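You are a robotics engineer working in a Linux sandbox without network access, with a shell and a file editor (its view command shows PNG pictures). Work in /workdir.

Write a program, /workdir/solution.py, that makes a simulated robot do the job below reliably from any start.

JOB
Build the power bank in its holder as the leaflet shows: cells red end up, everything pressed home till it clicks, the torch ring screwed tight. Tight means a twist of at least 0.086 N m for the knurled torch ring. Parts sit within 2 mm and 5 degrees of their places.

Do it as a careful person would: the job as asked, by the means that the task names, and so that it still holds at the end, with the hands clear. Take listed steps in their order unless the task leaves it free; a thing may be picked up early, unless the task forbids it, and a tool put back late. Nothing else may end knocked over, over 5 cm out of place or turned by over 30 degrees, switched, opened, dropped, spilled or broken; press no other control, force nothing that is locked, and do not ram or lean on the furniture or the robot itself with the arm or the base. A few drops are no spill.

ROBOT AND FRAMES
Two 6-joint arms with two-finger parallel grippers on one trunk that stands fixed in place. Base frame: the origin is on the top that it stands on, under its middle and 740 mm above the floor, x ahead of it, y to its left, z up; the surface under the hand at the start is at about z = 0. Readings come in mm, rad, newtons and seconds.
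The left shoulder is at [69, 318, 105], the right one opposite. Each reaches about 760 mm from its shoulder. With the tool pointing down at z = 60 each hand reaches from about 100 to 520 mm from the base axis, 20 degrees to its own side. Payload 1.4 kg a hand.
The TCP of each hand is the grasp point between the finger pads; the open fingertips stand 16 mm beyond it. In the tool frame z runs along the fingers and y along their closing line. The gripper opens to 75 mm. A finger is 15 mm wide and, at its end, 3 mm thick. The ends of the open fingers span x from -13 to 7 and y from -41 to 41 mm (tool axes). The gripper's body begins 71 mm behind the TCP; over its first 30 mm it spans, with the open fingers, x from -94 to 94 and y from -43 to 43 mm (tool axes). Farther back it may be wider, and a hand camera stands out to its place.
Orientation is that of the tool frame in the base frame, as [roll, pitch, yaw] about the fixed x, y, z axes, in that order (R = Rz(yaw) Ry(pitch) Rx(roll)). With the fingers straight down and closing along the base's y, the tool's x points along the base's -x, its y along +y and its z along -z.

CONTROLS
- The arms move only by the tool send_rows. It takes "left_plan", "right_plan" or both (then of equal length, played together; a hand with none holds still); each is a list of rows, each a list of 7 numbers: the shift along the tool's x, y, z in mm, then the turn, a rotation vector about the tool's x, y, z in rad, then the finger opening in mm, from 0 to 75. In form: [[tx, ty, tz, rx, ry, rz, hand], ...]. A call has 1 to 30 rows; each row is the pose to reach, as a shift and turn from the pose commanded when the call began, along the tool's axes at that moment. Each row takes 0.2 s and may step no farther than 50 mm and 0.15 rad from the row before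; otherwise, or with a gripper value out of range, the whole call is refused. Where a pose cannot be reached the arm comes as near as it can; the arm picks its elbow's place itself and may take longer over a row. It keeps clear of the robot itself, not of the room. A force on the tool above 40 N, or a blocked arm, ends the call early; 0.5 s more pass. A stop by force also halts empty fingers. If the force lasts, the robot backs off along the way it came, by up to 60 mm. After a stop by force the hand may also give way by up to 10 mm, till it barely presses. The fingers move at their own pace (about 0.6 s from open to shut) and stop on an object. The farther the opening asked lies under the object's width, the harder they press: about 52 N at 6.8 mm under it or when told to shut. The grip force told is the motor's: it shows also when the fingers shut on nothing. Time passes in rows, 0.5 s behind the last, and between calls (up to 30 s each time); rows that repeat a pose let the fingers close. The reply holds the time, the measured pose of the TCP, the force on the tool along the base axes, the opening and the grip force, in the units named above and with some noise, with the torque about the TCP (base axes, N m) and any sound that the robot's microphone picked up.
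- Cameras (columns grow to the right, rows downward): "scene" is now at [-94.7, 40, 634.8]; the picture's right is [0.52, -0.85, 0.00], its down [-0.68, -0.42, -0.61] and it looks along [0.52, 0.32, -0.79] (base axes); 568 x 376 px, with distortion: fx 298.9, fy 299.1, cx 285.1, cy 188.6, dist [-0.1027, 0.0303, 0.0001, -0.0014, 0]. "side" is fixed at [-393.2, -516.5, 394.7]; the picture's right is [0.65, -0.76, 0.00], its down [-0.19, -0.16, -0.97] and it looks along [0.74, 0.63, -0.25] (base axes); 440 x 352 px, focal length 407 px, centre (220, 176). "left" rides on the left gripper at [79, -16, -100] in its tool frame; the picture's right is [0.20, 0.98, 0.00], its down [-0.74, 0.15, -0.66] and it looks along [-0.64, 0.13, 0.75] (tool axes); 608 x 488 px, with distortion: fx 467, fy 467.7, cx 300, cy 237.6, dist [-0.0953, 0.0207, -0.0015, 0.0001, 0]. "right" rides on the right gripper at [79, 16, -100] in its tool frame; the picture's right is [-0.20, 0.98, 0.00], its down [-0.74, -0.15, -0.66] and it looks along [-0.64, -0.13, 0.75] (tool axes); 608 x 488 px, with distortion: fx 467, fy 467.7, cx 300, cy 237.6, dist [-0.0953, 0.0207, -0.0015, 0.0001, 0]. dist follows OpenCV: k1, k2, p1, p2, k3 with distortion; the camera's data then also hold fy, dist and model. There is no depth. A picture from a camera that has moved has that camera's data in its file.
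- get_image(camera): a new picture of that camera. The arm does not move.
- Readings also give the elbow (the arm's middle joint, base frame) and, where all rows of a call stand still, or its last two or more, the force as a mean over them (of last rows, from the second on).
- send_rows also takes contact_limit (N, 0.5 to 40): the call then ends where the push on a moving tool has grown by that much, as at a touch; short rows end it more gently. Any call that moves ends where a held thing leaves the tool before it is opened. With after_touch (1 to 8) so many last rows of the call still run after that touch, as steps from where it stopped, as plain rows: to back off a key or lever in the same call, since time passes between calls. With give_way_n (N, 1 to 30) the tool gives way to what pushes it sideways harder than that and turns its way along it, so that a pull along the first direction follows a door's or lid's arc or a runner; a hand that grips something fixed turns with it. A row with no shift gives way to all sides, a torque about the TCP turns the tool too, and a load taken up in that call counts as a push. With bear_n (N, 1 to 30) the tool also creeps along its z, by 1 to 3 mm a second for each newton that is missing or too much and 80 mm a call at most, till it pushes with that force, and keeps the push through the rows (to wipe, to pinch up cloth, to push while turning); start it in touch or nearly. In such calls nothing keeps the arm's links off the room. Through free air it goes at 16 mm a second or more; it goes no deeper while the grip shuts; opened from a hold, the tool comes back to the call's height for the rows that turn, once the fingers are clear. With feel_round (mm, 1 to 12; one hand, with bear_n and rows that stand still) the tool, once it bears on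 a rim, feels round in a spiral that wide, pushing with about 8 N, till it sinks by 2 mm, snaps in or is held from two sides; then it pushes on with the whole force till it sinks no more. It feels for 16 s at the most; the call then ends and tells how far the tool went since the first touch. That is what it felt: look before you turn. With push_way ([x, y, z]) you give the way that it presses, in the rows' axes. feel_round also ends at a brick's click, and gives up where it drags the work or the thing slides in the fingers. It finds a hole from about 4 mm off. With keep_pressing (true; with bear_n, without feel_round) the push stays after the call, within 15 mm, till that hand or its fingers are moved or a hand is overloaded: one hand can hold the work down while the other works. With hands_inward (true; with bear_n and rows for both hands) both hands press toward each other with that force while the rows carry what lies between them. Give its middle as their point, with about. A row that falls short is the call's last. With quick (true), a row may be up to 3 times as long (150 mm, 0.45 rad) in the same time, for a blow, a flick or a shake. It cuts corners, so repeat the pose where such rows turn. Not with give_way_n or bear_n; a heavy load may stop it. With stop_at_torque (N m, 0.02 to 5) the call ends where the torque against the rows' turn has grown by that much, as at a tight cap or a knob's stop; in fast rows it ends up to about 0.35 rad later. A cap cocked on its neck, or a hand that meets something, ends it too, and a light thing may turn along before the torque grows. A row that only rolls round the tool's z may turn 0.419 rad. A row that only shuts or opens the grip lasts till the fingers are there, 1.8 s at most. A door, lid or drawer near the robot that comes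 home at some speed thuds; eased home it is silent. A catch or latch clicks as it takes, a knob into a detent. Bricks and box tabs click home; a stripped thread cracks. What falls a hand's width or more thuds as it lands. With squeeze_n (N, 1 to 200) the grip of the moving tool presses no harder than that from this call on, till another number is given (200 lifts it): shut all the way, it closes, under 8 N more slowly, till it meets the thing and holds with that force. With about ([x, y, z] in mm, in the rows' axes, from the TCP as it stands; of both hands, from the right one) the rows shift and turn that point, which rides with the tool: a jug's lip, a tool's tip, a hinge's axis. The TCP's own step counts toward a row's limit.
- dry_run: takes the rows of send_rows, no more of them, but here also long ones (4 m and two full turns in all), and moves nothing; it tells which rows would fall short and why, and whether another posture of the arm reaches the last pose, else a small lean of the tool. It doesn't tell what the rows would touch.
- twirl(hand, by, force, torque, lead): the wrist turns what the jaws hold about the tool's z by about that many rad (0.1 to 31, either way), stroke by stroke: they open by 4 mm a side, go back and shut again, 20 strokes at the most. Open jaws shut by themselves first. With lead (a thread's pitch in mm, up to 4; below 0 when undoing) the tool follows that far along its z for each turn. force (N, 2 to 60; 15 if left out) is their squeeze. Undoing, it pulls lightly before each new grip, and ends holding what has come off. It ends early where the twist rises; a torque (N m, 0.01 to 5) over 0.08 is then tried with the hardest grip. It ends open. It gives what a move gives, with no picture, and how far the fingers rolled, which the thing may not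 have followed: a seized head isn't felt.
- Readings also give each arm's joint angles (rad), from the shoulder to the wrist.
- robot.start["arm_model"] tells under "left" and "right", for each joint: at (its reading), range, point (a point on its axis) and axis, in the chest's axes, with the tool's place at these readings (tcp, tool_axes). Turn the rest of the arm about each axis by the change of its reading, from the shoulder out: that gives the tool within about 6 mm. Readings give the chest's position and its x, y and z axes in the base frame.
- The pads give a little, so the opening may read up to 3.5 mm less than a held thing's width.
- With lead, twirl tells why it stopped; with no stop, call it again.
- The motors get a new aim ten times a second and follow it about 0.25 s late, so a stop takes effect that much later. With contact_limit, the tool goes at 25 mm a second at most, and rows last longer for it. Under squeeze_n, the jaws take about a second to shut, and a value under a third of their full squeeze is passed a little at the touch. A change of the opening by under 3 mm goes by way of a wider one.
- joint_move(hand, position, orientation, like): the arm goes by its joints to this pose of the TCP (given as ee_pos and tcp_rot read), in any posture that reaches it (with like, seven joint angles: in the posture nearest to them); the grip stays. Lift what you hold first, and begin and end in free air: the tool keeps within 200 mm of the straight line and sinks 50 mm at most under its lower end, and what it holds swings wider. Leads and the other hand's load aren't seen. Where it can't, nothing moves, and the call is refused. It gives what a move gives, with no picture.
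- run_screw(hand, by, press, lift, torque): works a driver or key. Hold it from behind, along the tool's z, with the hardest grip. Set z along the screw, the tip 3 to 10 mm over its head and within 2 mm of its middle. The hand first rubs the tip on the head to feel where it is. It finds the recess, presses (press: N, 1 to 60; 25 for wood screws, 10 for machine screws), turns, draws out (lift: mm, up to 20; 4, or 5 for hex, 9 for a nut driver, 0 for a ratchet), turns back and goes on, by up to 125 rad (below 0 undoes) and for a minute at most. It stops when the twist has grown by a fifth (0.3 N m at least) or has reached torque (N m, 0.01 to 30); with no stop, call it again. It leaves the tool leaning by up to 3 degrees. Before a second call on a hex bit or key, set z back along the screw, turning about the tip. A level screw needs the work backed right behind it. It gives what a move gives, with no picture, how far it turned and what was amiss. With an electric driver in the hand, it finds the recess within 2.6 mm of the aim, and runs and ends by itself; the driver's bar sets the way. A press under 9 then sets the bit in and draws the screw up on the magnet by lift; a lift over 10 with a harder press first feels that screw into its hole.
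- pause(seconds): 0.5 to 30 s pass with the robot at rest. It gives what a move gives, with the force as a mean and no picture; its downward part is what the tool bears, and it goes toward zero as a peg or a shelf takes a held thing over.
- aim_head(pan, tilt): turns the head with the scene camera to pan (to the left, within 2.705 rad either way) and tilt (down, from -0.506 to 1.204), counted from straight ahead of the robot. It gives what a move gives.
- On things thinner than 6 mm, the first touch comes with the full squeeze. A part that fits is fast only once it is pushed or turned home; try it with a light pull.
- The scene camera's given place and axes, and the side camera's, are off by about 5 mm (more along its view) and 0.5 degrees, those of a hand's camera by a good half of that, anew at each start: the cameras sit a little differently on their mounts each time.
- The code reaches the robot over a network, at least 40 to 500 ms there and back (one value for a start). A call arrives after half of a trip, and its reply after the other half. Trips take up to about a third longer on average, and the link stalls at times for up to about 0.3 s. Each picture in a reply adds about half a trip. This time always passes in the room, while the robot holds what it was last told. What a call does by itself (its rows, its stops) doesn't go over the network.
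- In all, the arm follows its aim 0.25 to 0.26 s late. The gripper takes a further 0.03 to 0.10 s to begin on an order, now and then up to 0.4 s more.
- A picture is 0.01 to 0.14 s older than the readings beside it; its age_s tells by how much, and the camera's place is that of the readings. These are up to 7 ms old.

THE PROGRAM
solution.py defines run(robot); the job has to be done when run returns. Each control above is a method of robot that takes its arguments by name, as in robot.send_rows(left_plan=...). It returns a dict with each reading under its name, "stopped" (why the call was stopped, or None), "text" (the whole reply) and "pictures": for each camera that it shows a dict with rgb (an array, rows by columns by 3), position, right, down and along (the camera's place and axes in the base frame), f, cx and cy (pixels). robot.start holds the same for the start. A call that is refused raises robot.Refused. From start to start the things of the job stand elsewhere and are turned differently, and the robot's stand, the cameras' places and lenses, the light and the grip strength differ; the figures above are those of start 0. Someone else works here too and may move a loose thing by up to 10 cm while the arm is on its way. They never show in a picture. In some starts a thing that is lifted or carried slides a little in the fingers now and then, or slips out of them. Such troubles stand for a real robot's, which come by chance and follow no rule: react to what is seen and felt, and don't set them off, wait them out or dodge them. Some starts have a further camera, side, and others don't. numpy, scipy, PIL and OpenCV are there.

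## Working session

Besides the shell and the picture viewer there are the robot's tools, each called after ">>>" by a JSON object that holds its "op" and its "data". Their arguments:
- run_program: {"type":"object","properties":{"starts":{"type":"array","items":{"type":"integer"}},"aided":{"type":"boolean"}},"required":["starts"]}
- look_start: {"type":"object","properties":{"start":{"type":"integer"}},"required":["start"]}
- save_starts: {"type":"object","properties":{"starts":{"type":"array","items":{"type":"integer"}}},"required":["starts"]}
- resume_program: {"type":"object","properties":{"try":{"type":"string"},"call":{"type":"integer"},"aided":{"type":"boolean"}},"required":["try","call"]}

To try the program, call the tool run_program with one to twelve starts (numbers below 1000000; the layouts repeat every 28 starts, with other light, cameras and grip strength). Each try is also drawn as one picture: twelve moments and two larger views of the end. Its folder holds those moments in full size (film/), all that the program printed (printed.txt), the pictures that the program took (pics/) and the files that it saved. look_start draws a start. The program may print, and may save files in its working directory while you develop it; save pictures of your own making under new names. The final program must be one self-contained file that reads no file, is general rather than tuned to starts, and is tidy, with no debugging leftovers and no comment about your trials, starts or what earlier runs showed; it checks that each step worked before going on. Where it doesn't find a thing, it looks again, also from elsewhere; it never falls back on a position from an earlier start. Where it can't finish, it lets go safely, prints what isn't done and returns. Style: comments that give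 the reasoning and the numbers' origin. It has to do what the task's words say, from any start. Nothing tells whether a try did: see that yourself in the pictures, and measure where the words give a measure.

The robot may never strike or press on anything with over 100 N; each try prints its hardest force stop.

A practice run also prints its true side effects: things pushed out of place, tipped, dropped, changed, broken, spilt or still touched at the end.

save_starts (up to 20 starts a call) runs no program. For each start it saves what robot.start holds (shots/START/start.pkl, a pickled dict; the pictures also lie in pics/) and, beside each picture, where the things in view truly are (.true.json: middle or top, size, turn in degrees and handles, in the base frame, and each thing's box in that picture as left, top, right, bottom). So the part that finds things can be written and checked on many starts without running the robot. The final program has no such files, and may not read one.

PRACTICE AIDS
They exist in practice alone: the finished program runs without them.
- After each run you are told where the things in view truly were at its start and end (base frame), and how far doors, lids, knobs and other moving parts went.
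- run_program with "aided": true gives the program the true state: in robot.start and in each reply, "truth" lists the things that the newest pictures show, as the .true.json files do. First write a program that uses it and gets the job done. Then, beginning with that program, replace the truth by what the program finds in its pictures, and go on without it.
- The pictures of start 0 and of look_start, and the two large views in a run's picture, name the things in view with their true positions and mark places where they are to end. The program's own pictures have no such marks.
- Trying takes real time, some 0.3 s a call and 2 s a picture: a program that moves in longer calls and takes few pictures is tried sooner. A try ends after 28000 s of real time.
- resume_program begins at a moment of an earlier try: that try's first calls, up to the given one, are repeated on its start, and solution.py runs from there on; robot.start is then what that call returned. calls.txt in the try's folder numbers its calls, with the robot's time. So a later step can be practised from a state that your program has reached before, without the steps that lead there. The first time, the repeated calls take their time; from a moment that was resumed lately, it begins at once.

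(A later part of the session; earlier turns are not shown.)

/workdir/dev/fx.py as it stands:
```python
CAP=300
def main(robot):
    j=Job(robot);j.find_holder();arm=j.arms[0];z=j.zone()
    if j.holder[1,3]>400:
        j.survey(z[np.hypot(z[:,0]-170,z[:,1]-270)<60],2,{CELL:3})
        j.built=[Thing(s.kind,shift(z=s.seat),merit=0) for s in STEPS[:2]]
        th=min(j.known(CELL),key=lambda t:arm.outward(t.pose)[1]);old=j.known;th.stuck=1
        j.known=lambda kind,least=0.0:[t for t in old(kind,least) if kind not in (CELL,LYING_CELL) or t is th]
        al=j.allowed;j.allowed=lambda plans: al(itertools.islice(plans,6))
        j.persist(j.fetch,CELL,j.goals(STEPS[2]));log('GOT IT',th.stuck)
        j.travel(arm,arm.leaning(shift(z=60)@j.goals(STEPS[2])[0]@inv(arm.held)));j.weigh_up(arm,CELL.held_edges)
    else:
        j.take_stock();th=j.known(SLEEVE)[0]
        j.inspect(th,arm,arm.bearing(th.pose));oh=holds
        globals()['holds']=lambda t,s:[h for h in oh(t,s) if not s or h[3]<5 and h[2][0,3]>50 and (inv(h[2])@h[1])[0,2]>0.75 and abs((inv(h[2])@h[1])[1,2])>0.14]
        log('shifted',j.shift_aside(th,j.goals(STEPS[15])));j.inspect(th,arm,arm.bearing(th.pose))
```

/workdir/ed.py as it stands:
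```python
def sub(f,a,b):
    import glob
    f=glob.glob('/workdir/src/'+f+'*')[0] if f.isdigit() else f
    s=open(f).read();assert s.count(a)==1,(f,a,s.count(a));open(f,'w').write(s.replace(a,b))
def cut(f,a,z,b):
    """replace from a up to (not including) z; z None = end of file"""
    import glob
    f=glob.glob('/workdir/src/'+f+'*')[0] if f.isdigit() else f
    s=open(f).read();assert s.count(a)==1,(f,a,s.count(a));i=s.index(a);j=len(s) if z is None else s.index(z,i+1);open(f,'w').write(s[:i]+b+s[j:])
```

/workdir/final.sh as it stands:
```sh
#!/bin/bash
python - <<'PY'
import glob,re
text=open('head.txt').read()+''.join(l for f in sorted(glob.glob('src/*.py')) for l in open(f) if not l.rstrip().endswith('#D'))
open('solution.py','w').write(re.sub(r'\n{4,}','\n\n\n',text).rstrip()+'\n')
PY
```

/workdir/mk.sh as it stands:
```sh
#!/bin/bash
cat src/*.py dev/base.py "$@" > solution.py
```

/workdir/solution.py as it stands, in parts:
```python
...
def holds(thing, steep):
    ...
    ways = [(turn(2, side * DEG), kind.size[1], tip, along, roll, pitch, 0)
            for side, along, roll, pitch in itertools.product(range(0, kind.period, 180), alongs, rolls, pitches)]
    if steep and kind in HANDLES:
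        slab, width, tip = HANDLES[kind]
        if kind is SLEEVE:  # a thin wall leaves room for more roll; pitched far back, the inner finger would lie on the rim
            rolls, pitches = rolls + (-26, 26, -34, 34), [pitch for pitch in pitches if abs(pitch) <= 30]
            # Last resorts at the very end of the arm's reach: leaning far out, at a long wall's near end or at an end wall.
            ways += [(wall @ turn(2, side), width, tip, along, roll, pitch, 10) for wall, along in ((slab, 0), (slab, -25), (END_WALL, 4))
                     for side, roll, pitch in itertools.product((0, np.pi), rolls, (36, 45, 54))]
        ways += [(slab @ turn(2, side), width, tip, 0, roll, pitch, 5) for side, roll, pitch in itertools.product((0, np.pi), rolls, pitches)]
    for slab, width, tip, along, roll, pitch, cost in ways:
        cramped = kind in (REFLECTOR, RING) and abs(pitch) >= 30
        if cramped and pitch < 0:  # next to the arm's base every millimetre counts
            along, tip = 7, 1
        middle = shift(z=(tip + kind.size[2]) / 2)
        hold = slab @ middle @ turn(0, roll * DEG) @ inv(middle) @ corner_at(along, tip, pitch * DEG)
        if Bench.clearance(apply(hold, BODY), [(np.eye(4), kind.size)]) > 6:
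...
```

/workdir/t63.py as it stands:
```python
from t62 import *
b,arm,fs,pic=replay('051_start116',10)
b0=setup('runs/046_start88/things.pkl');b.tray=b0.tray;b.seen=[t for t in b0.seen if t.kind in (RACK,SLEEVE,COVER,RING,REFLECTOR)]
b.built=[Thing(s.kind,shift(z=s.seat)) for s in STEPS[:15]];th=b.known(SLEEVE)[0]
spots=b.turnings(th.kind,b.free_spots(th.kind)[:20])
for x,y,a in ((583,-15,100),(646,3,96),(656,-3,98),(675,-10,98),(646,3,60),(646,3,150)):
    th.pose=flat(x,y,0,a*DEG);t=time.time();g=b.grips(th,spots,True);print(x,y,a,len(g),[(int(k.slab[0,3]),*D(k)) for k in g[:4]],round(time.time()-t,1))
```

```bash
cd /workdir; for s in 116 88 117 33; do echo "--- $s"; sed -n '/^errors/,$p' runs/053_start$s/log.txt | tail -n +2 | sed "s/{'left hand would fall short'://; s/the arm would meet the robot's body//" | cut -c1-140 | head -40; done
```

```text
--- 116
 surveyed [1, 1, 1, 1, 1, 1, 1, 2, 10, 0, 1, 1]
 inspect True [585.66 -15.13   0.65  -0.75   0.23  99.54] moved [0.77 6.12 4.11] things 21
 inspect True [583.6  -16.76   1.06  -0.4    0.48  99.27] moved [-2.06 -1.63  0.41] things 21
 grip 22.0 left [ 56.15  -7.93  70.69 -53.62 -28.19 -73.8 ] 32 q [-29.9   34.01  -3.55 -81.    21.27  36.03]
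 close 0.86 36 [ 0.26 -0.51 -0.15  0.74 -0.14 -1.68]
 lined 0 [-0.79  0.58  0.1 ]
 lined 0 [-0.72  0.47  0.09]
 at [-0.6  -0.64  0.34  0.09  0.01  0.03]
 held 0.31 9 [-0.11 -0.88  0.22 -0.21  0.04  0.14] 1.2
 held 0.28 8 [-0.25 -0.53  0.28 -0.24  0.17 -0.07] 1.2
  down [-0.65  1.86  3.22]
  down [-0.1   1.78  6.49]
 put down [ 1.79  1.19  3.13  0.37 -0.52  0.32] [194.21 327.6    0.     0.     0.    60.  ] []
shifted True
   # 100 dry_run  "row 13, 14, 15, 16, 17, 18, 19, 20, 21, 22 (row 13: ; short by 3.0 mm and 0.052 rad; another posture of the arm reaches t
   # 101 dry_run  "row 15, 16, 17, 18, 19, 20, 21, 22 (row 15: ; short by 4.0 mm and 0.122 rad; another posture of the arm reaches the last 
   # 102 dry_run  "row 10, 11, 12, 13, 14, 15, 16, 17, 18, 19, 20, 21, 22 (row 10: ; short by 6.0 mm and 0.087 rad; another posture of the a
   # 103 dry_run  "row 13, 14, 15, 16, 17, 18, 19, 20, 21, 22 (row 13: ; short by 7.0 mm and 0.122 rad; another posture of the arm reaches t
 inspect True [196.59 325.59  -1.41  -0.67   0.06  59.88] moved [ 2.52 -4.15 -4.54] things 21
end 106 calls 215 s, cpu 31
--- 88
 surveyed [1, 1, 1, 1, 1, 1, 1, 2, 10, 0, 1, 1]
 inspect True [582.91 -13.29   0.03  -0.42   0.34  99.05] moved [0.38 4.43 1.71] things 21
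 inspect True [580.82 -17.1    0.99  -0.24   1.4   98.38] moved [-2.09 -3.81  0.96] things 21
 grip 21.8 left [ 56.15  -7.93  70.69 -53.62 -28.19 -73.8 ] 32 q [-29.72  34.27  -4.08 -80.47  20.6   36.22]
 close 0.83 35 [ 1.15  0.9   0.64  0.17 -0.41 -2.18]
 lined 0 [0.07 0.78 0.29]
 lined 0 [-0.29  0.79  0.23]
 lined 0 [-0.27  0.65  0.2 ]
 lined 0 [-0.39  0.81  0.21]
 lined 0 [0.09 0.77 0.27]
 lined 0 [-0.57  0.79  0.2 ]
 lined 1 [ 1.23 -0.73  0.13]
 at [ 0.87  0.92 -0.65 -0.29  0.33  0.44]
 held 0.29 8 [ 0.24 -0.03 -0.19  0.13 -0.19  0.2 ] 1.6
 held 0.3 8 [ 0.26  0.34 -0.26  0.2  -0.19  0.12] 1.6
  down [0.15 1.87 2.63]
  down [0.72 1.23 5.4 ]
 put down [ 0.36 -0.22  2.83 -0.16  0.27  0.07] [195.91 331.15   0.     0.     0.    60.  ] []
shifted True
   # 127 dry_run  "row 11, 13, 14, 15, 16, 17, 18, 19, 20, 21, 22 (row 11: ; short by 5.0 mm and 0.087 rad; another posture of the arm reach
   # 128 dry_run  "row 14, 15, 16, 17, 18, 19, 20, 21, 22 (row 14: ; short by 8.0 mm and 0.192 rad; another posture of the arm reaches the l
   # 129 dry_run  "row 10, 11, 12, 13, 14, 15, 16, 17, 18, 19, 20, 21, 22 (row 10: ; short by 5.0 mm and 0.07 rad; another posture of the ar
   # 130 dry_run  "row 13, 14, 15, 16, 17, 18, 19, 20, 21, 22 (row 13: ; short by 10.0 mm and 0.192 rad; another posture of the arm reaches 
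 inspect True [197.04 330.64  -1.55  -0.78   0.12  59.87] moved [ 0.75 -0.72 -4.37] things 21
end 133 calls 272 s, cpu 37
--- 117
 surveyed [5]
 inspect True [144.44 291.33   1.85  -1.34   0.73   0.02] moved [-1.49 -9.21 -2.23] things 1
 grip 11.1 left [-3.32  0.   59.65  0.   10.    0.  ] 34.0 q [  9.48 -26.82  47.8  -14.5   -3.2   13.64]
 close 1.0 56 [-1.93  0.73  0.12  0.09  0.47 -0.  ]
 lined 0 [ 0.05  0.31 -0.13]
 at [ 0.5  -0.11  0.73 -0.08  0.65 -0.16]
 held 0.95 63 [ 1.84  1.41 -0.51  1.29 -1.3  -0.22] 16.5
GOT IT 1
 held 0.97 64 [-0.2   0.06  0.31  0.1   0.05 -0.03] 16.5
end 59 calls 103 s, cpu 10
--- 33
 surveyed [4]
 inspect True [144.73 288.11   1.04  -1.52  -0.01   0.01] moved [-0.98 -6.16  0.69] things 1
 grip 11.7 left [-3.32  0.   59.65  0.   10.    0.  ] 34.0 q [  8.61 -27.26  47.95 -14.71  -3.16  12.02]
 close 1.0 56 [-2.61  0.77  0.45  0.41  1.05  0.  ]
 lined 0 [ 0.99 -0.94 -0.12]
 at [ 0.65  1.22  0.23 -0.31  0.43 -0.19]
 held 0.97 62 [ 1.83 -0.52 -0.83 -0.5  -1.17  0.09] 16.3
GOT IT 1
 held 0.95 61 [-0.08  0.3   0.28  0.27 -0.04 -0.05] 16.3
end 53 calls 97 s, cpu 9
```

```bash
cd /workdir && python - <<'EOF'
from ed import *
sub('60','rolls, (36, 45, 54))]','rolls, (36, 45, 54, 61))]')
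EOF
./mk.sh dev/fx.py; timeout 100 python t63.py 2>&1 | tail -6 | cut -c1-300; ./final.sh && python chk.py solution.py && python -c "import solution; print('ok')" && cp solution.py final_054.py && diff final_051.py solution.py | cut -c1-170; for s in $(seq 112 123); do echo $s $(stat -c %y runs/051_start$s/pics/005_left.png runs/051_start$s/film.png | cut -c12-19); done; nproc
```

```text
583 -15 100 54 [(0, 15.3, 2, 4, 33, 22), (0, 17.5, 2, 2, 24, 32), (56, 17.9, 2, 7, 45, 0), (56, 18.2, 2, 7, 54, 0)] 2.2
646 3 96 5 [(56, 19.2, 2, 6, 61, 0), (56, 21.1, 2, 6, 61, 5), (56, 21.3, 2, 6, 61, -5), (0, 22.9, 2, -8, -24, -32)] 1.0
656 -3 98 4 [(56, 19.2, 2, 6, 61, 0), (56, 22.0, 2, 6, 61, -5), (56, 26.9, 2, 7, 54, -6), (56, 29.5, 2, 6, 62, -9)] 0.7
675 -10 98 1 [(56, 21.2, 2, 6, 61, -5)] 0.5
646 3 60 9 [(56, 19.1, 2, 6, 61, 0), (56, 21.6, 2, 6, 61, -5), (56, 21.6, 2, 6, 61, 5), (56, 24.5, 2, 6, 62, -9)] 0.9
646 3 150 24 [(0, 20.6, 2, 2, 61, 0), (0, 21.6, 2, 2, 61, 0), (0, 22.2, 2, 2, 61, -5), (0, 22.6, 2, -22, 54, 0)] 0.8
undefined set()
unused names {'__init__', '_', 'run'}
unused attrs set()
 local seated_reflector_edges {'eye'}
 local search {'score'}
ok
1183a1184
>         self.stuck = 0  # how often no way was found to grip it
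1557a1559
> END_WALL = flat(56.9, 0, 0, 90 * DEG)  # of the sleeve
1583c1585
<         if kind is SLEEVE:  # a thin wall leaves room for more roll; with more pitch the inner finger would lie on the rim
---
>         if kind is SLEEVE:  # a thin wall leaves room for more roll; pitched far back, the inner finger would lie on the rim
1584a1587,1589
>             # Last resorts at the very end of the arm's reach: leaning far out, at a long wall's near end or at an end wall.
>             ways += [(wall @ turn(2, side), width, tip, along, roll, pitch, 10) for wall, along in ((slab, 0), (slab, -25), (END_WALL, 4))
>                      for side, roll, pitch in itertools.product((0, np.pi), rolls, (36, 45, 54, 61))]
1637a1643
>         between = 5 * DEG * max(0, thing.stuck - 1)  # next to an arm's base only a narrow range of the hand's turns may be allowed
1639c1645
<             yaws = np.arange(0, 360, kind.period) * DEG + kind.round * (arm.bearing(thing.pose) - yaw_of(thing.pose))
---
>             yaws = np.arange(0, 360, kind.period) * DEG + kind.round * (arm.bearing(thing.pose) - yaw_of(thing.pose) + between)
1670,1671c1676,1677
<     def elbow_room(arm, T):
<         """Tool poses 4 mm all round this one and on the way down to it."""
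---
>     def elbow_room(arm, T, share=1.0):
>         """Tool poses 4 mm all round this one and on the way down to it, or a share of that."""
1673,1674c1679,1680
<         offsets = [(0, 0, 20), (4, 0, 0), (0, 4, 0), (-4, 0, 0), (0, -4, 0)] + [inward + (0, 0, z) for z in (12, 26)]
<         return [shift(*offset) @ T for offset in offsets]
---
>         offsets = [(4, 0, 0), (0, 4, 0), (-4, 0, 0), (0, -4, 0)] + [inward + (0, 0, z) for z in (12, 26)]
>         return [shift(z=14 + 6 * share) @ T] + [shift(*offset) @ T for offset in share * np.array(offsets)]
1677,1678c1683,1685
<         """The first of the grips that the robot allows."""
<         return self.allowed((grip, grip.arm, self.elbow_room(grip.arm, thing.pose @ turn(2, grip.yaw) @ grip.hold), grip.opening) for grip in grips)
---
>         """The first of the grips that the robot allows. Where there was none before, it does with less room to spare."""
>         return self.allowed((grip, grip.arm, self.elbow_room(grip.arm, thing.pose @ turn(2, grip.yaw) @ grip.hold, 0.25 if thing.stuck else 1), grip.opening)
>                             for grip in grips)
1951a1959
>             thing.stuck += 1
112 00:00:00 00:00:00
113 00:00:00 00:00:00
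114 00:00:00 00:00:00
115 00:00:00 00:00:00
116 00:00:00 00:00:00
117 00:00:00 00:00:00
118 00:00:00 00:00:00
119 00:00:00 00:00:00
120 00:00:00 00:00:00
121 00:00:00 00:00:00
122 00:00:00 00:00:00
123 00:00:00 00:00:00
2
```

```bash
cd /workdir; cmp solution.py final_054.py && echo same; wc -l solution.py; python -c "import solution; print('ok')"
```

```text
same
2399 solution.py
ok
```

>>> {"op": "run_program", "data": {"starts": [124,126,127,128,129,130]}}

```text
start 124: the program ran to its end; ended at 1855 s after 1062 calls; force stops 0; side effects: none; picture: runs/054_start124/film.png
truly, at the start (base frame, mm): blue contact plate middle [359.0, 596.0, 13.0], turned -110.0 degrees; red contact plate middle [428.0, 568.0, 13.0], turned -114.0 degrees; torch reflector middle [201.0, 263.0, 5.0], turned -50.0 degrees; grey cell spacer middle [181.0, 390.0, 5.0], turned -95.0 degrees; lithium cell middle [253.0, 208.0, 37.0], turned -107.0 degrees; lithium cell middle [241.0, 170.0, 37.0], turned -60.0 degrees; lithium cell middle [230.0, 131.0, 37.0], turned -13.0 degrees; lithium cell middle [218.0, 93.0, 37.0], turned 34.0 degrees; lithium cell middle [130.0, 96.0, 33.0], turned -177.0 degrees; lithium cell middle [406.0, 296.0, 33.0], turned -79.0 degrees; lithium cell middle [498.0, 128.0, 33.0], turned 60.0 degrees; lithium cell middle [389.0, 107.0, 37.0], turned 97.0 degrees; lithium cell middle [388.0, 67.0, 37.0], turned 144.0 degrees; lithium cell middle [388.0, 27.0, 37.0], turned -169.0 degrees; orange cell spacer middle [275.0, -16.0, 8.0], turned -178.0 degrees; power bank board middle [540.0, 464.0, 7.0], turned 89.0 degrees
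truly, at the end (base frame, mm): blue contact plate middle [315.0, 330.0, 12.0], turned -90.0 degrees; red contact plate middle [315.0, 330.0, 81.0], turned -90.0 degrees; torch reflector middle [315.0, 330.0, 103.0], turned -141.0 degrees; grey cell spacer middle [315.0, 330.0, 18.0], turned -90.0 degrees; lithium cell middle [326.0, 372.0, 45.0], turned 9.0 degrees; lithium cell middle [325.0, 330.0, 45.0], turned 51.0 degrees; lithium cell middle [325.0, 309.0, 45.0], turned 93.0 degrees; lithium cell middle [325.0, 288.0, 45.0], turned 177.0 degrees; lithium cell middle [305.0, 351.0, 45.0], turned -15.0 degrees; lithium cell middle [326.0, 351.0, 45.0], turned 12.0 degrees; lithium cell middle [304.0, 288.0, 45.0], turned 51.0 degrees; lithium cell middle [305.0, 372.0, 45.0], turned 128.0 degrees; lithium cell middle [304.0, 330.0, 45.0], turned 168.0 degrees; lithium cell middle [304.0, 309.0, 45.0], turned -144.0 degrees; orange cell spacer middle [315.0, 330.0, 78.0], turned -90.0 degrees; power bank board middle [315.0, 330.0, 90.0], turned -91.0 degrees
Trying again, as the arm was stopped: stopped in row 7 (left hand): the held thing left the tool; the commanded pose is now the measured one.
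Trying again, as the sleeve does not go in.
The power bank is built and the torch ring is tight.

start 126: the program ran to its end; ended at 1623 s after 817 calls; force stops 0; side effects: none; picture: runs/054_start126/film.png
truly, at the start (base frame, mm): blue contact plate middle [293.0, 569.0, 13.0], turned -82.0 degrees; red contact plate middle [367.0, 576.0, 13.0], turned -86.0 degrees; torch reflector middle [205.0, 258.0, 5.0], turned -45.0 degrees; grey cell spacer middle [174.0, 523.0, 5.0], turned -127.0 degrees; lithium cell middle [277.0, 157.0, 37.0], turned -96.0 degrees; lithium cell middle [272.0, 117.0, 37.0], turned -49.0 degrees; lithium cell middle [268.0, 77.0, 37.0], turned -2.0 degrees; lithium cell middle [263.0, 37.0, 37.0], turned 45.0 degrees; lithium cell middle [75.0, 104.0, 33.0], turned -57.0 degrees; lithium cell middle [416.0, 200.0, 33.0], turned -6.0 degrees; lithium cell middle [394.0, 91.0, 33.0], turned -38.0 degrees; lithium cell middle [337.0, 114.0, 37.0], turned 93.0 degrees; lithium cell middle [333.0, 74.0, 37.0], turned 140.0 degrees; lithium cell middle [467.0, -47.0, 33.0], turned -16.0 degrees; orange cell spacer middle [619.0, 35.0, 8.0], turned 95.0 degrees; power bank board middle [411.0, 290.0, 7.0], turned -100.0 degrees
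truly, at the end (base frame, mm): blue contact plate middle [315.0, 330.0, 12.0], turned -90.0 degrees; red contact plate middle [315.0, 330.0, 81.0], turned 90.0 degrees; torch reflector middle [315.0, 330.0, 103.0], turned -47.0 degrees; lithium cell middle [326.0, 372.0, 45.0], turned -4.0 degrees; lithium cell middle [325.0, 309.0, 45.0], turned 111.0 degrees; lithium cell middle [325.0, 288.0, 45.0], turned 165.0 degrees; lithium cell middle [305.0, 351.0, 45.0], turned 157.0 degrees; lithium cell middle [304.0, 309.0, 45.0], turned 73.0 degrees; lithium cell middle [326.0, 351.0, 45.0], turned 173.0 degrees; lithium cell middle [304.0, 330.0, 45.0], turned -172.0 degrees; lithium cell middle [325.0, 330.0, 45.0], turned -174.0 degrees; lithium cell middle [305.0, 372.0, 45.0], turned -16.0 degrees; lithium cell middle [304.0, 288.0, 45.0], turned 135.0 degrees; orange cell spacer middle [315.0, 330.0, 78.0], turned -90.0 degrees; power bank board middle [315.0, 330.0, 90.0], turned -91.0 degrees; blue metal sleeve middle [315.0, 330.0, 53.0], turned -90.0 degrees
The power bank is built and the torch ring is tight.

start 127: the program ran to its end; ended at 1250 s after 786 calls; force stops 0; side effects: none; picture: runs/054_start127/film.png
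truly, at the start (base frame, mm): blue contact plate middle [374.0, 591.0, 13.0], turned -80.0 degrees; red contact plate middle [447.0, 601.0, 13.0], turned -84.0 degrees; torch reflector middle [145.0, 340.0, 5.0], turned 33.0 degrees; grey cell spacer middle [182.0, 700.0, 5.0], turned -47.0 degrees; lithium cell middle [283.0, 299.0, 37.0], turned -93.0 degrees; lithium cell middle [281.0, 259.0, 37.0], turned -46.0 degrees; lithium cell middle [278.0, 219.0, 37.0], turned 1.0 degrees; lithium cell middle [276.0, 179.0, 37.0], turned 48.0 degrees; lithium cell middle [147.0, 92.0, 33.0], turned 1.0 degrees; lithium cell middle [448.0, 317.0, 33.0], turned -138.0 degrees; lithium cell middle [406.0, 293.0, 33.0], turned -106.0 degrees; lithium cell middle [353.0, 180.0, 37.0], turned 96.0 degrees; lithium cell middle [352.0, 140.0, 37.0], turned 143.0 degrees; lithium cell middle [350.0, 100.0, 37.0], turned -170.0 degrees; orange cell spacer middle [189.0, 457.0, 8.0], turned -168.0 degrees; power bank board middle [521.0, 612.0, 16.0], turned -80.0 degrees
truly, at the end (base frame, mm): blue contact plate middle [315.0, 430.0, 12.0], turned -90.0 degrees; red contact plate middle [315.0, 430.0, 81.0], turned -90.0 degrees; torch reflector middle [315.0, 430.0, 103.0], turned -86.0 degrees; grey cell spacer middle [315.0, 430.0, 18.0], turned -90.0 degrees; lithium cell middle [326.0, 472.0, 45.0], turned -4.0 degrees; lithium cell middle [326.0, 451.0, 45.0], turned 53.0 degrees; lithium cell middle [325.0, 430.0, 45.0], turned 96.0 degrees; lithium cell middle [325.0, 388.0, 45.0], turned 167.0 degrees; lithium cell middle [304.0, 409.0, 45.0], turned 157.0 degrees; lithium cell middle [305.0, 472.0, 45.0], turned -52.0 degrees; lithium cell middle [325.0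, 409.0, 45.0], turned -120.0 degrees; lithium cell middle [305.0, 451.0, 45.0], turned 118.0 degrees; lithium cell middle [304.0, 430.0, 45.0], turned 156.0 degrees; lithium cell middle [304.0, 388.0, 45.0], turned -151.0 degrees; orange cell spacer middle [315.0, 430.0, 78.0], turned -90.0 degrees; power bank board middle [315.0, 430.0, 90.0], turned -90.0 degrees
The power bank is built and the torch ring is tight.

start 128: the program ran to its end; ended at 2492 s after 1424 calls; force stops 0; side effects: none; picture: runs/054_start128/film.png
truly, at the start (base frame, mm): blue contact plate middle [270.0, 548.0, 13.0], turned -73.0 degrees; red contact plate middle [341.0, 567.0, 13.0], turned -77.0 degrees; torch reflector middle [171.0, -20.0, 5.0], turned -139.0 degrees; grey cell spacer middle [112.0, 477.0, 5.0], turned 76.0 degrees; lithium cell middle [171.0, 207.0, 37.0], turned -89.0 degrees; lithium cell middle [172.0, 167.0, 37.0], turned -42.0 degrees; lithium cell middle [-12.0, 219.0, 33.0], turned 110.0 degrees; lithium cell middle [28.0, 120.0, 33.0], turned -179.0 degrees; lithium cell middle [73.0, 81.0, 33.0], turned -113.0 degrees; lithium cell middle [434.0, 346.0, 33.0], turned 32.0 degrees; lithium cell middle [255.0, 107.0, 37.0], turned 44.0 degrees; lithium cell middle [250.0, 67.0, 37.0], turned 91.0 degrees; lithium cell middle [246.0, 27.0, 37.0], turned 138.0 degrees; lithium cell middle [471.0, 78.0, 33.0], turned 37.0 degrees; orange cell spacer middle [337.0, 195.0, 8.0], turned -97.0 degrees; power bank board middle [451.0, 661.0, 8.0], turned -43.0 degrees
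truly, at the end (base frame, mm): torch reflector middle [215.0, 330.0, 103.0], turned -70.0 degrees; grey cell spacer middle [215.0, 330.0, 18.0], turned 90.0 degrees; lithium cell middle [226.0, 351.0, 45.0], turned 10.0 degrees; lithium cell middle [226.0, 372.0, 45.0], turned 98.0 degrees; lithium cell middle [204.0, 309.0, 45.0], turned -59.0 degrees; lithium cell middle [205.0, 372.0, 45.0], turned -64.0 degrees; lithium cell middle [225.0, 309.0, 45.0], turned -141.0 degrees; lithium cell middle [225.0, 330.0, 45.0], turned -151.0 degrees; lithium cell middle [225.0, 288.0, 45.0], turned -98.0 degrees; lithium cell middle [204.0, 288.0, 45.0], turned 14.0 degrees; lithium cell middle [204.0, 330.0, 45.0], turned 154.0 degrees; orange cell spacer middle [215.0, 330.0, 78.0], turned 90.0 degrees; power bank board middle [215.0, 330.0, 90.0], turned -90.0 degrees; blue metal sleeve middle [215.0, 330.0, 53.0], turned 90.0 degrees; power bank top middle [215.0, 330.0, 98.0], turned -90.0 degrees; knurled torch ring middle [215.0, 330.0, 105.0], turned -3.0 degrees
Trying again, as the arm was stopped: stopped in row 1 (left hand): the held thing left the tool; the commanded pose is now the measured one.
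Trying again, as the orange cell spacer does not go in.
Trying again, as the orange cell spacer does not go in.
The power bank is built and the torch ring is tight.

start 129: the program ran to its end; ended at 1470 s after 766 calls; force stops 0; side effects: none; picture: runs/054_start129/film.png
truly, at the start (base frame, mm): blue contact plate middle [350.0, 647.0, 13.0], turned -84.0 degrees; red contact plate middle [423.0, 652.0, 13.0], turned -88.0 degrees; grey cell spacer middle [114.0, 490.0, 5.0], turned 30.0 degrees; lithium cell middle [277.0, 344.0, 33.0], turned 142.0 degrees; lithium cell middle [235.0, 225.0, 37.0], turned -67.0 degrees; lithium cell middle [219.0, 188.0, 37.0], turned -20.0 degrees; lithium cell middle [203.0, 152.0, 37.0], turned 27.0 degrees; lithium cell middle [91.0, 122.0, 33.0], turned 54.0 degrees; lithium cell middle [408.0, 385.0, 33.0], turned -161.0 degrees; lithium cell middle [480.0, 379.0, 33.0], turned 56.0 degrees; lithium cell middle [320.0, 177.0, 37.0], turned 95.0 degrees; lithium cell middle [318.0, 137.0, 37.0], turned 142.0 degrees; lithium cell middle [316.0, 98.0, 37.0], turned -171.0 degrees; orange cell spacer middle [398.0, 222.0, 8.0], turned -74.0 degrees; power bank board middle [199.0, 683.0, 7.0], turned -86.0 degrees; blue metal sleeve middle [500.0, 130.0, 40.0], turned 82.0 degrees
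truly, at the end (base frame, mm): blue contact plate middle [315.0, 430.0, 12.0], turned -90.0 degrees; red contact plate middle [315.0, 430.0, 81.0], turned -90.0 degrees; torch reflector middle [315.0, 430.0, 103.0], turned -100.0 degrees; grey cell spacer middle [315.0, 430.0, 18.0], turned 90.0 degrees; lithium cell middle [326.0, 472.0, 45.0], turned -140.0 degrees; lithium cell middle [326.0, 430.0, 45.0], turned 46.0 degrees; lithium cell middle [325.0, 388.0, 45.0], turned 90.0 degrees; lithium cell middle [305.0, 472.0, 45.0], turned 163.0 degrees; lithium cell middle [304.0, 409.0, 45.0], turned -151.0 degrees; lithium cell middle [326.0, 451.0, 45.0], turned -26.0 degrees; lithium cell middle [304.0, 388.0, 45.0], turned -121.0 degrees; lithium cell middle [325.0, 409.0, 45.0], turned -166.0 degrees; lithium cell middle [305.0, 451.0, 45.0], turned -126.0 degrees; lithium cell middle [304.0, 430.0, 45.0], turned -43.0 degrees; orange cell spacer middle [315.0, 430.0, 78.0], turned 89.0 degrees; power bank board middle [315.0, 430.0, 90.0], turned -91.0 degrees
The power bank is built and the torch ring is tight.

start 130: the program ran to its end; ended at 1984 s after 1087 calls; force stops 0; side effects: none; picture: runs/054_start130/film.png
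truly, at the start (base frame, mm): blue contact plate middle [307.0, 226.0, 13.0], turned -122.0 degrees; red contact plate middle [369.0, 185.0, 13.0], turned -126.0 degrees; torch reflector middle [163.0, -415.0, 5.0], turned -138.0 degrees; grey cell spacer middle [208.0, -37.0, 5.0], turned -16.0 degrees; lithium cell middle [278.0, -201.0, 37.0], turned -91.0 degrees; lithium cell middle [277.0, -241.0, 37.0], turned -44.0 degrees; lithium cell middle [277.0, -281.0, 37.0], turned 3.0 degrees; lithium cell middle [276.0, -321.0, 37.0], turned 50.0 degrees; lithium cell middle [212.0, -359.0, 33.0], turned -1.0 degrees; lithium cell middle [545.0, -155.0, 33.0], turned 12.0 degrees; lithium cell middle [389.0, -211.0, 37.0], turned 29.0 degrees; lithium cell middle [374.0, -248.0, 37.0], turned 76.0 degrees; lithium cell middle [359.0, -286.0, 37.0], turned 123.0 degrees; lithium cell middle [344.0, -323.0, 37.0], turned 170.0 degrees; orange cell spacer middle [133.0, -184.0, 8.0], turned 79.0 degrees; power bank board middle [430.0, 143.0, 16.0], turned -122.0 degrees
truly, at the end (base frame, mm): blue contact plate middle [315.0, -70.0, 12.0], turned 90.0 degrees; red contact plate middle [315.0, -70.0, 81.0], turned 90.0 degrees; torch reflector middle [315.0, -70.0, 103.0], turned -16.0 degrees; grey cell spacer middle [315.0, -70.0, 18.0], turned 90.0 degrees; lithium cell middle [326.0, -28.0, 45.0], turned -41.0 degrees; lithium cell middle [325.0, -70.0, 45.0], turned 45.0 degrees; lithium cell middle [325.0, -112.0, 45.0], turned 102.0 degrees; lithium cell middle [304.0, -70.0, 45.0], turned 146.0 degrees; lithium cell middle [304.0, -91.0, 45.0], turned 110.0 degrees; lithium cell middle [304.0, -112.0, 45.0], turned 99.0 degrees; lithium cell middle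 [326.0, -49.0, 45.0], turned 104.0 degrees; lithium cell middle [325.0, -91.0, 45.0], turned 157.0 degrees; lithium cell middle [305.0, -28.0, 45.0], turned -165.0 degrees; lithium cell middle [305.0, -49.0, 45.0], turned -96.0 degrees; orange cell spacer middle [315.0, -70.0, 78.0], turned 90.0 degrees; power bank board middle [315.0, -70.0, 90.0], turned 90.0 degrees
The power bank is built and the torch ring is tight.
```

```bash
cd /workdir; ls runs/054_start124 runs/054_start124/film; for s in 124 126 127 128 129 130; do echo == $s; cat runs/054_start$s/printed.txt | cut -c1-200; done
```

```text
runs/054_start124:
calls.txt
film
film.png
pics
printed.txt
solution.py

runs/054_start124/film:
00_0s.png
01_48s.png
02_100s.png
03_179s.png
04_284s.png
05_434s.png
06_633s.png
07_781s.png
08_962s.png
09_1247s.png
10_1539s.png
11_1855s.png
== 124
Trying again, as the arm was stopped: stopped in row 7 (left hand): the held thing left the tool; the commanded pose is now the measured one.
Trying again, as the sleeve does not go in.
The power bank is built and the torch ring is tight.
== 126
The power bank is built and the torch ring is tight.
== 127
The power bank is built and the torch ring is tight.
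== 128
Trying again, as the arm was stopped: stopped in row 1 (left hand): the held thing left the tool; the commanded pose is now the measured one.
Trying again, as the orange cell spacer does not go in.
Trying again, as the orange cell spacer does not go in.
The power bank is built and the torch ring is tight.
== 129
The power bank is built and the torch ring is tight.
== 130
The power bank is built and the torch ring is tight.
```

View /workdir/runs/054_start124/film.png

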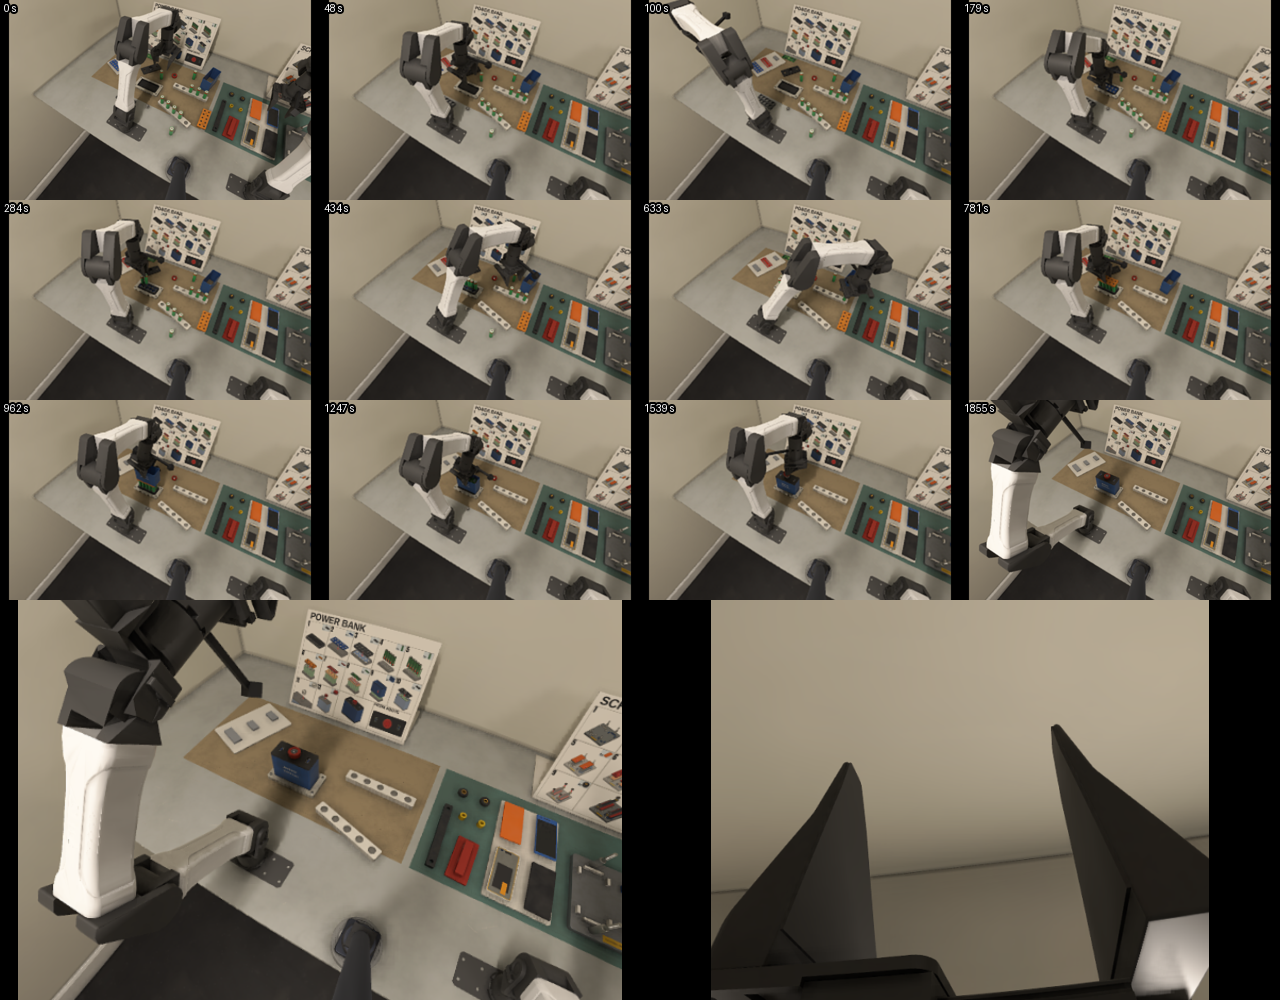

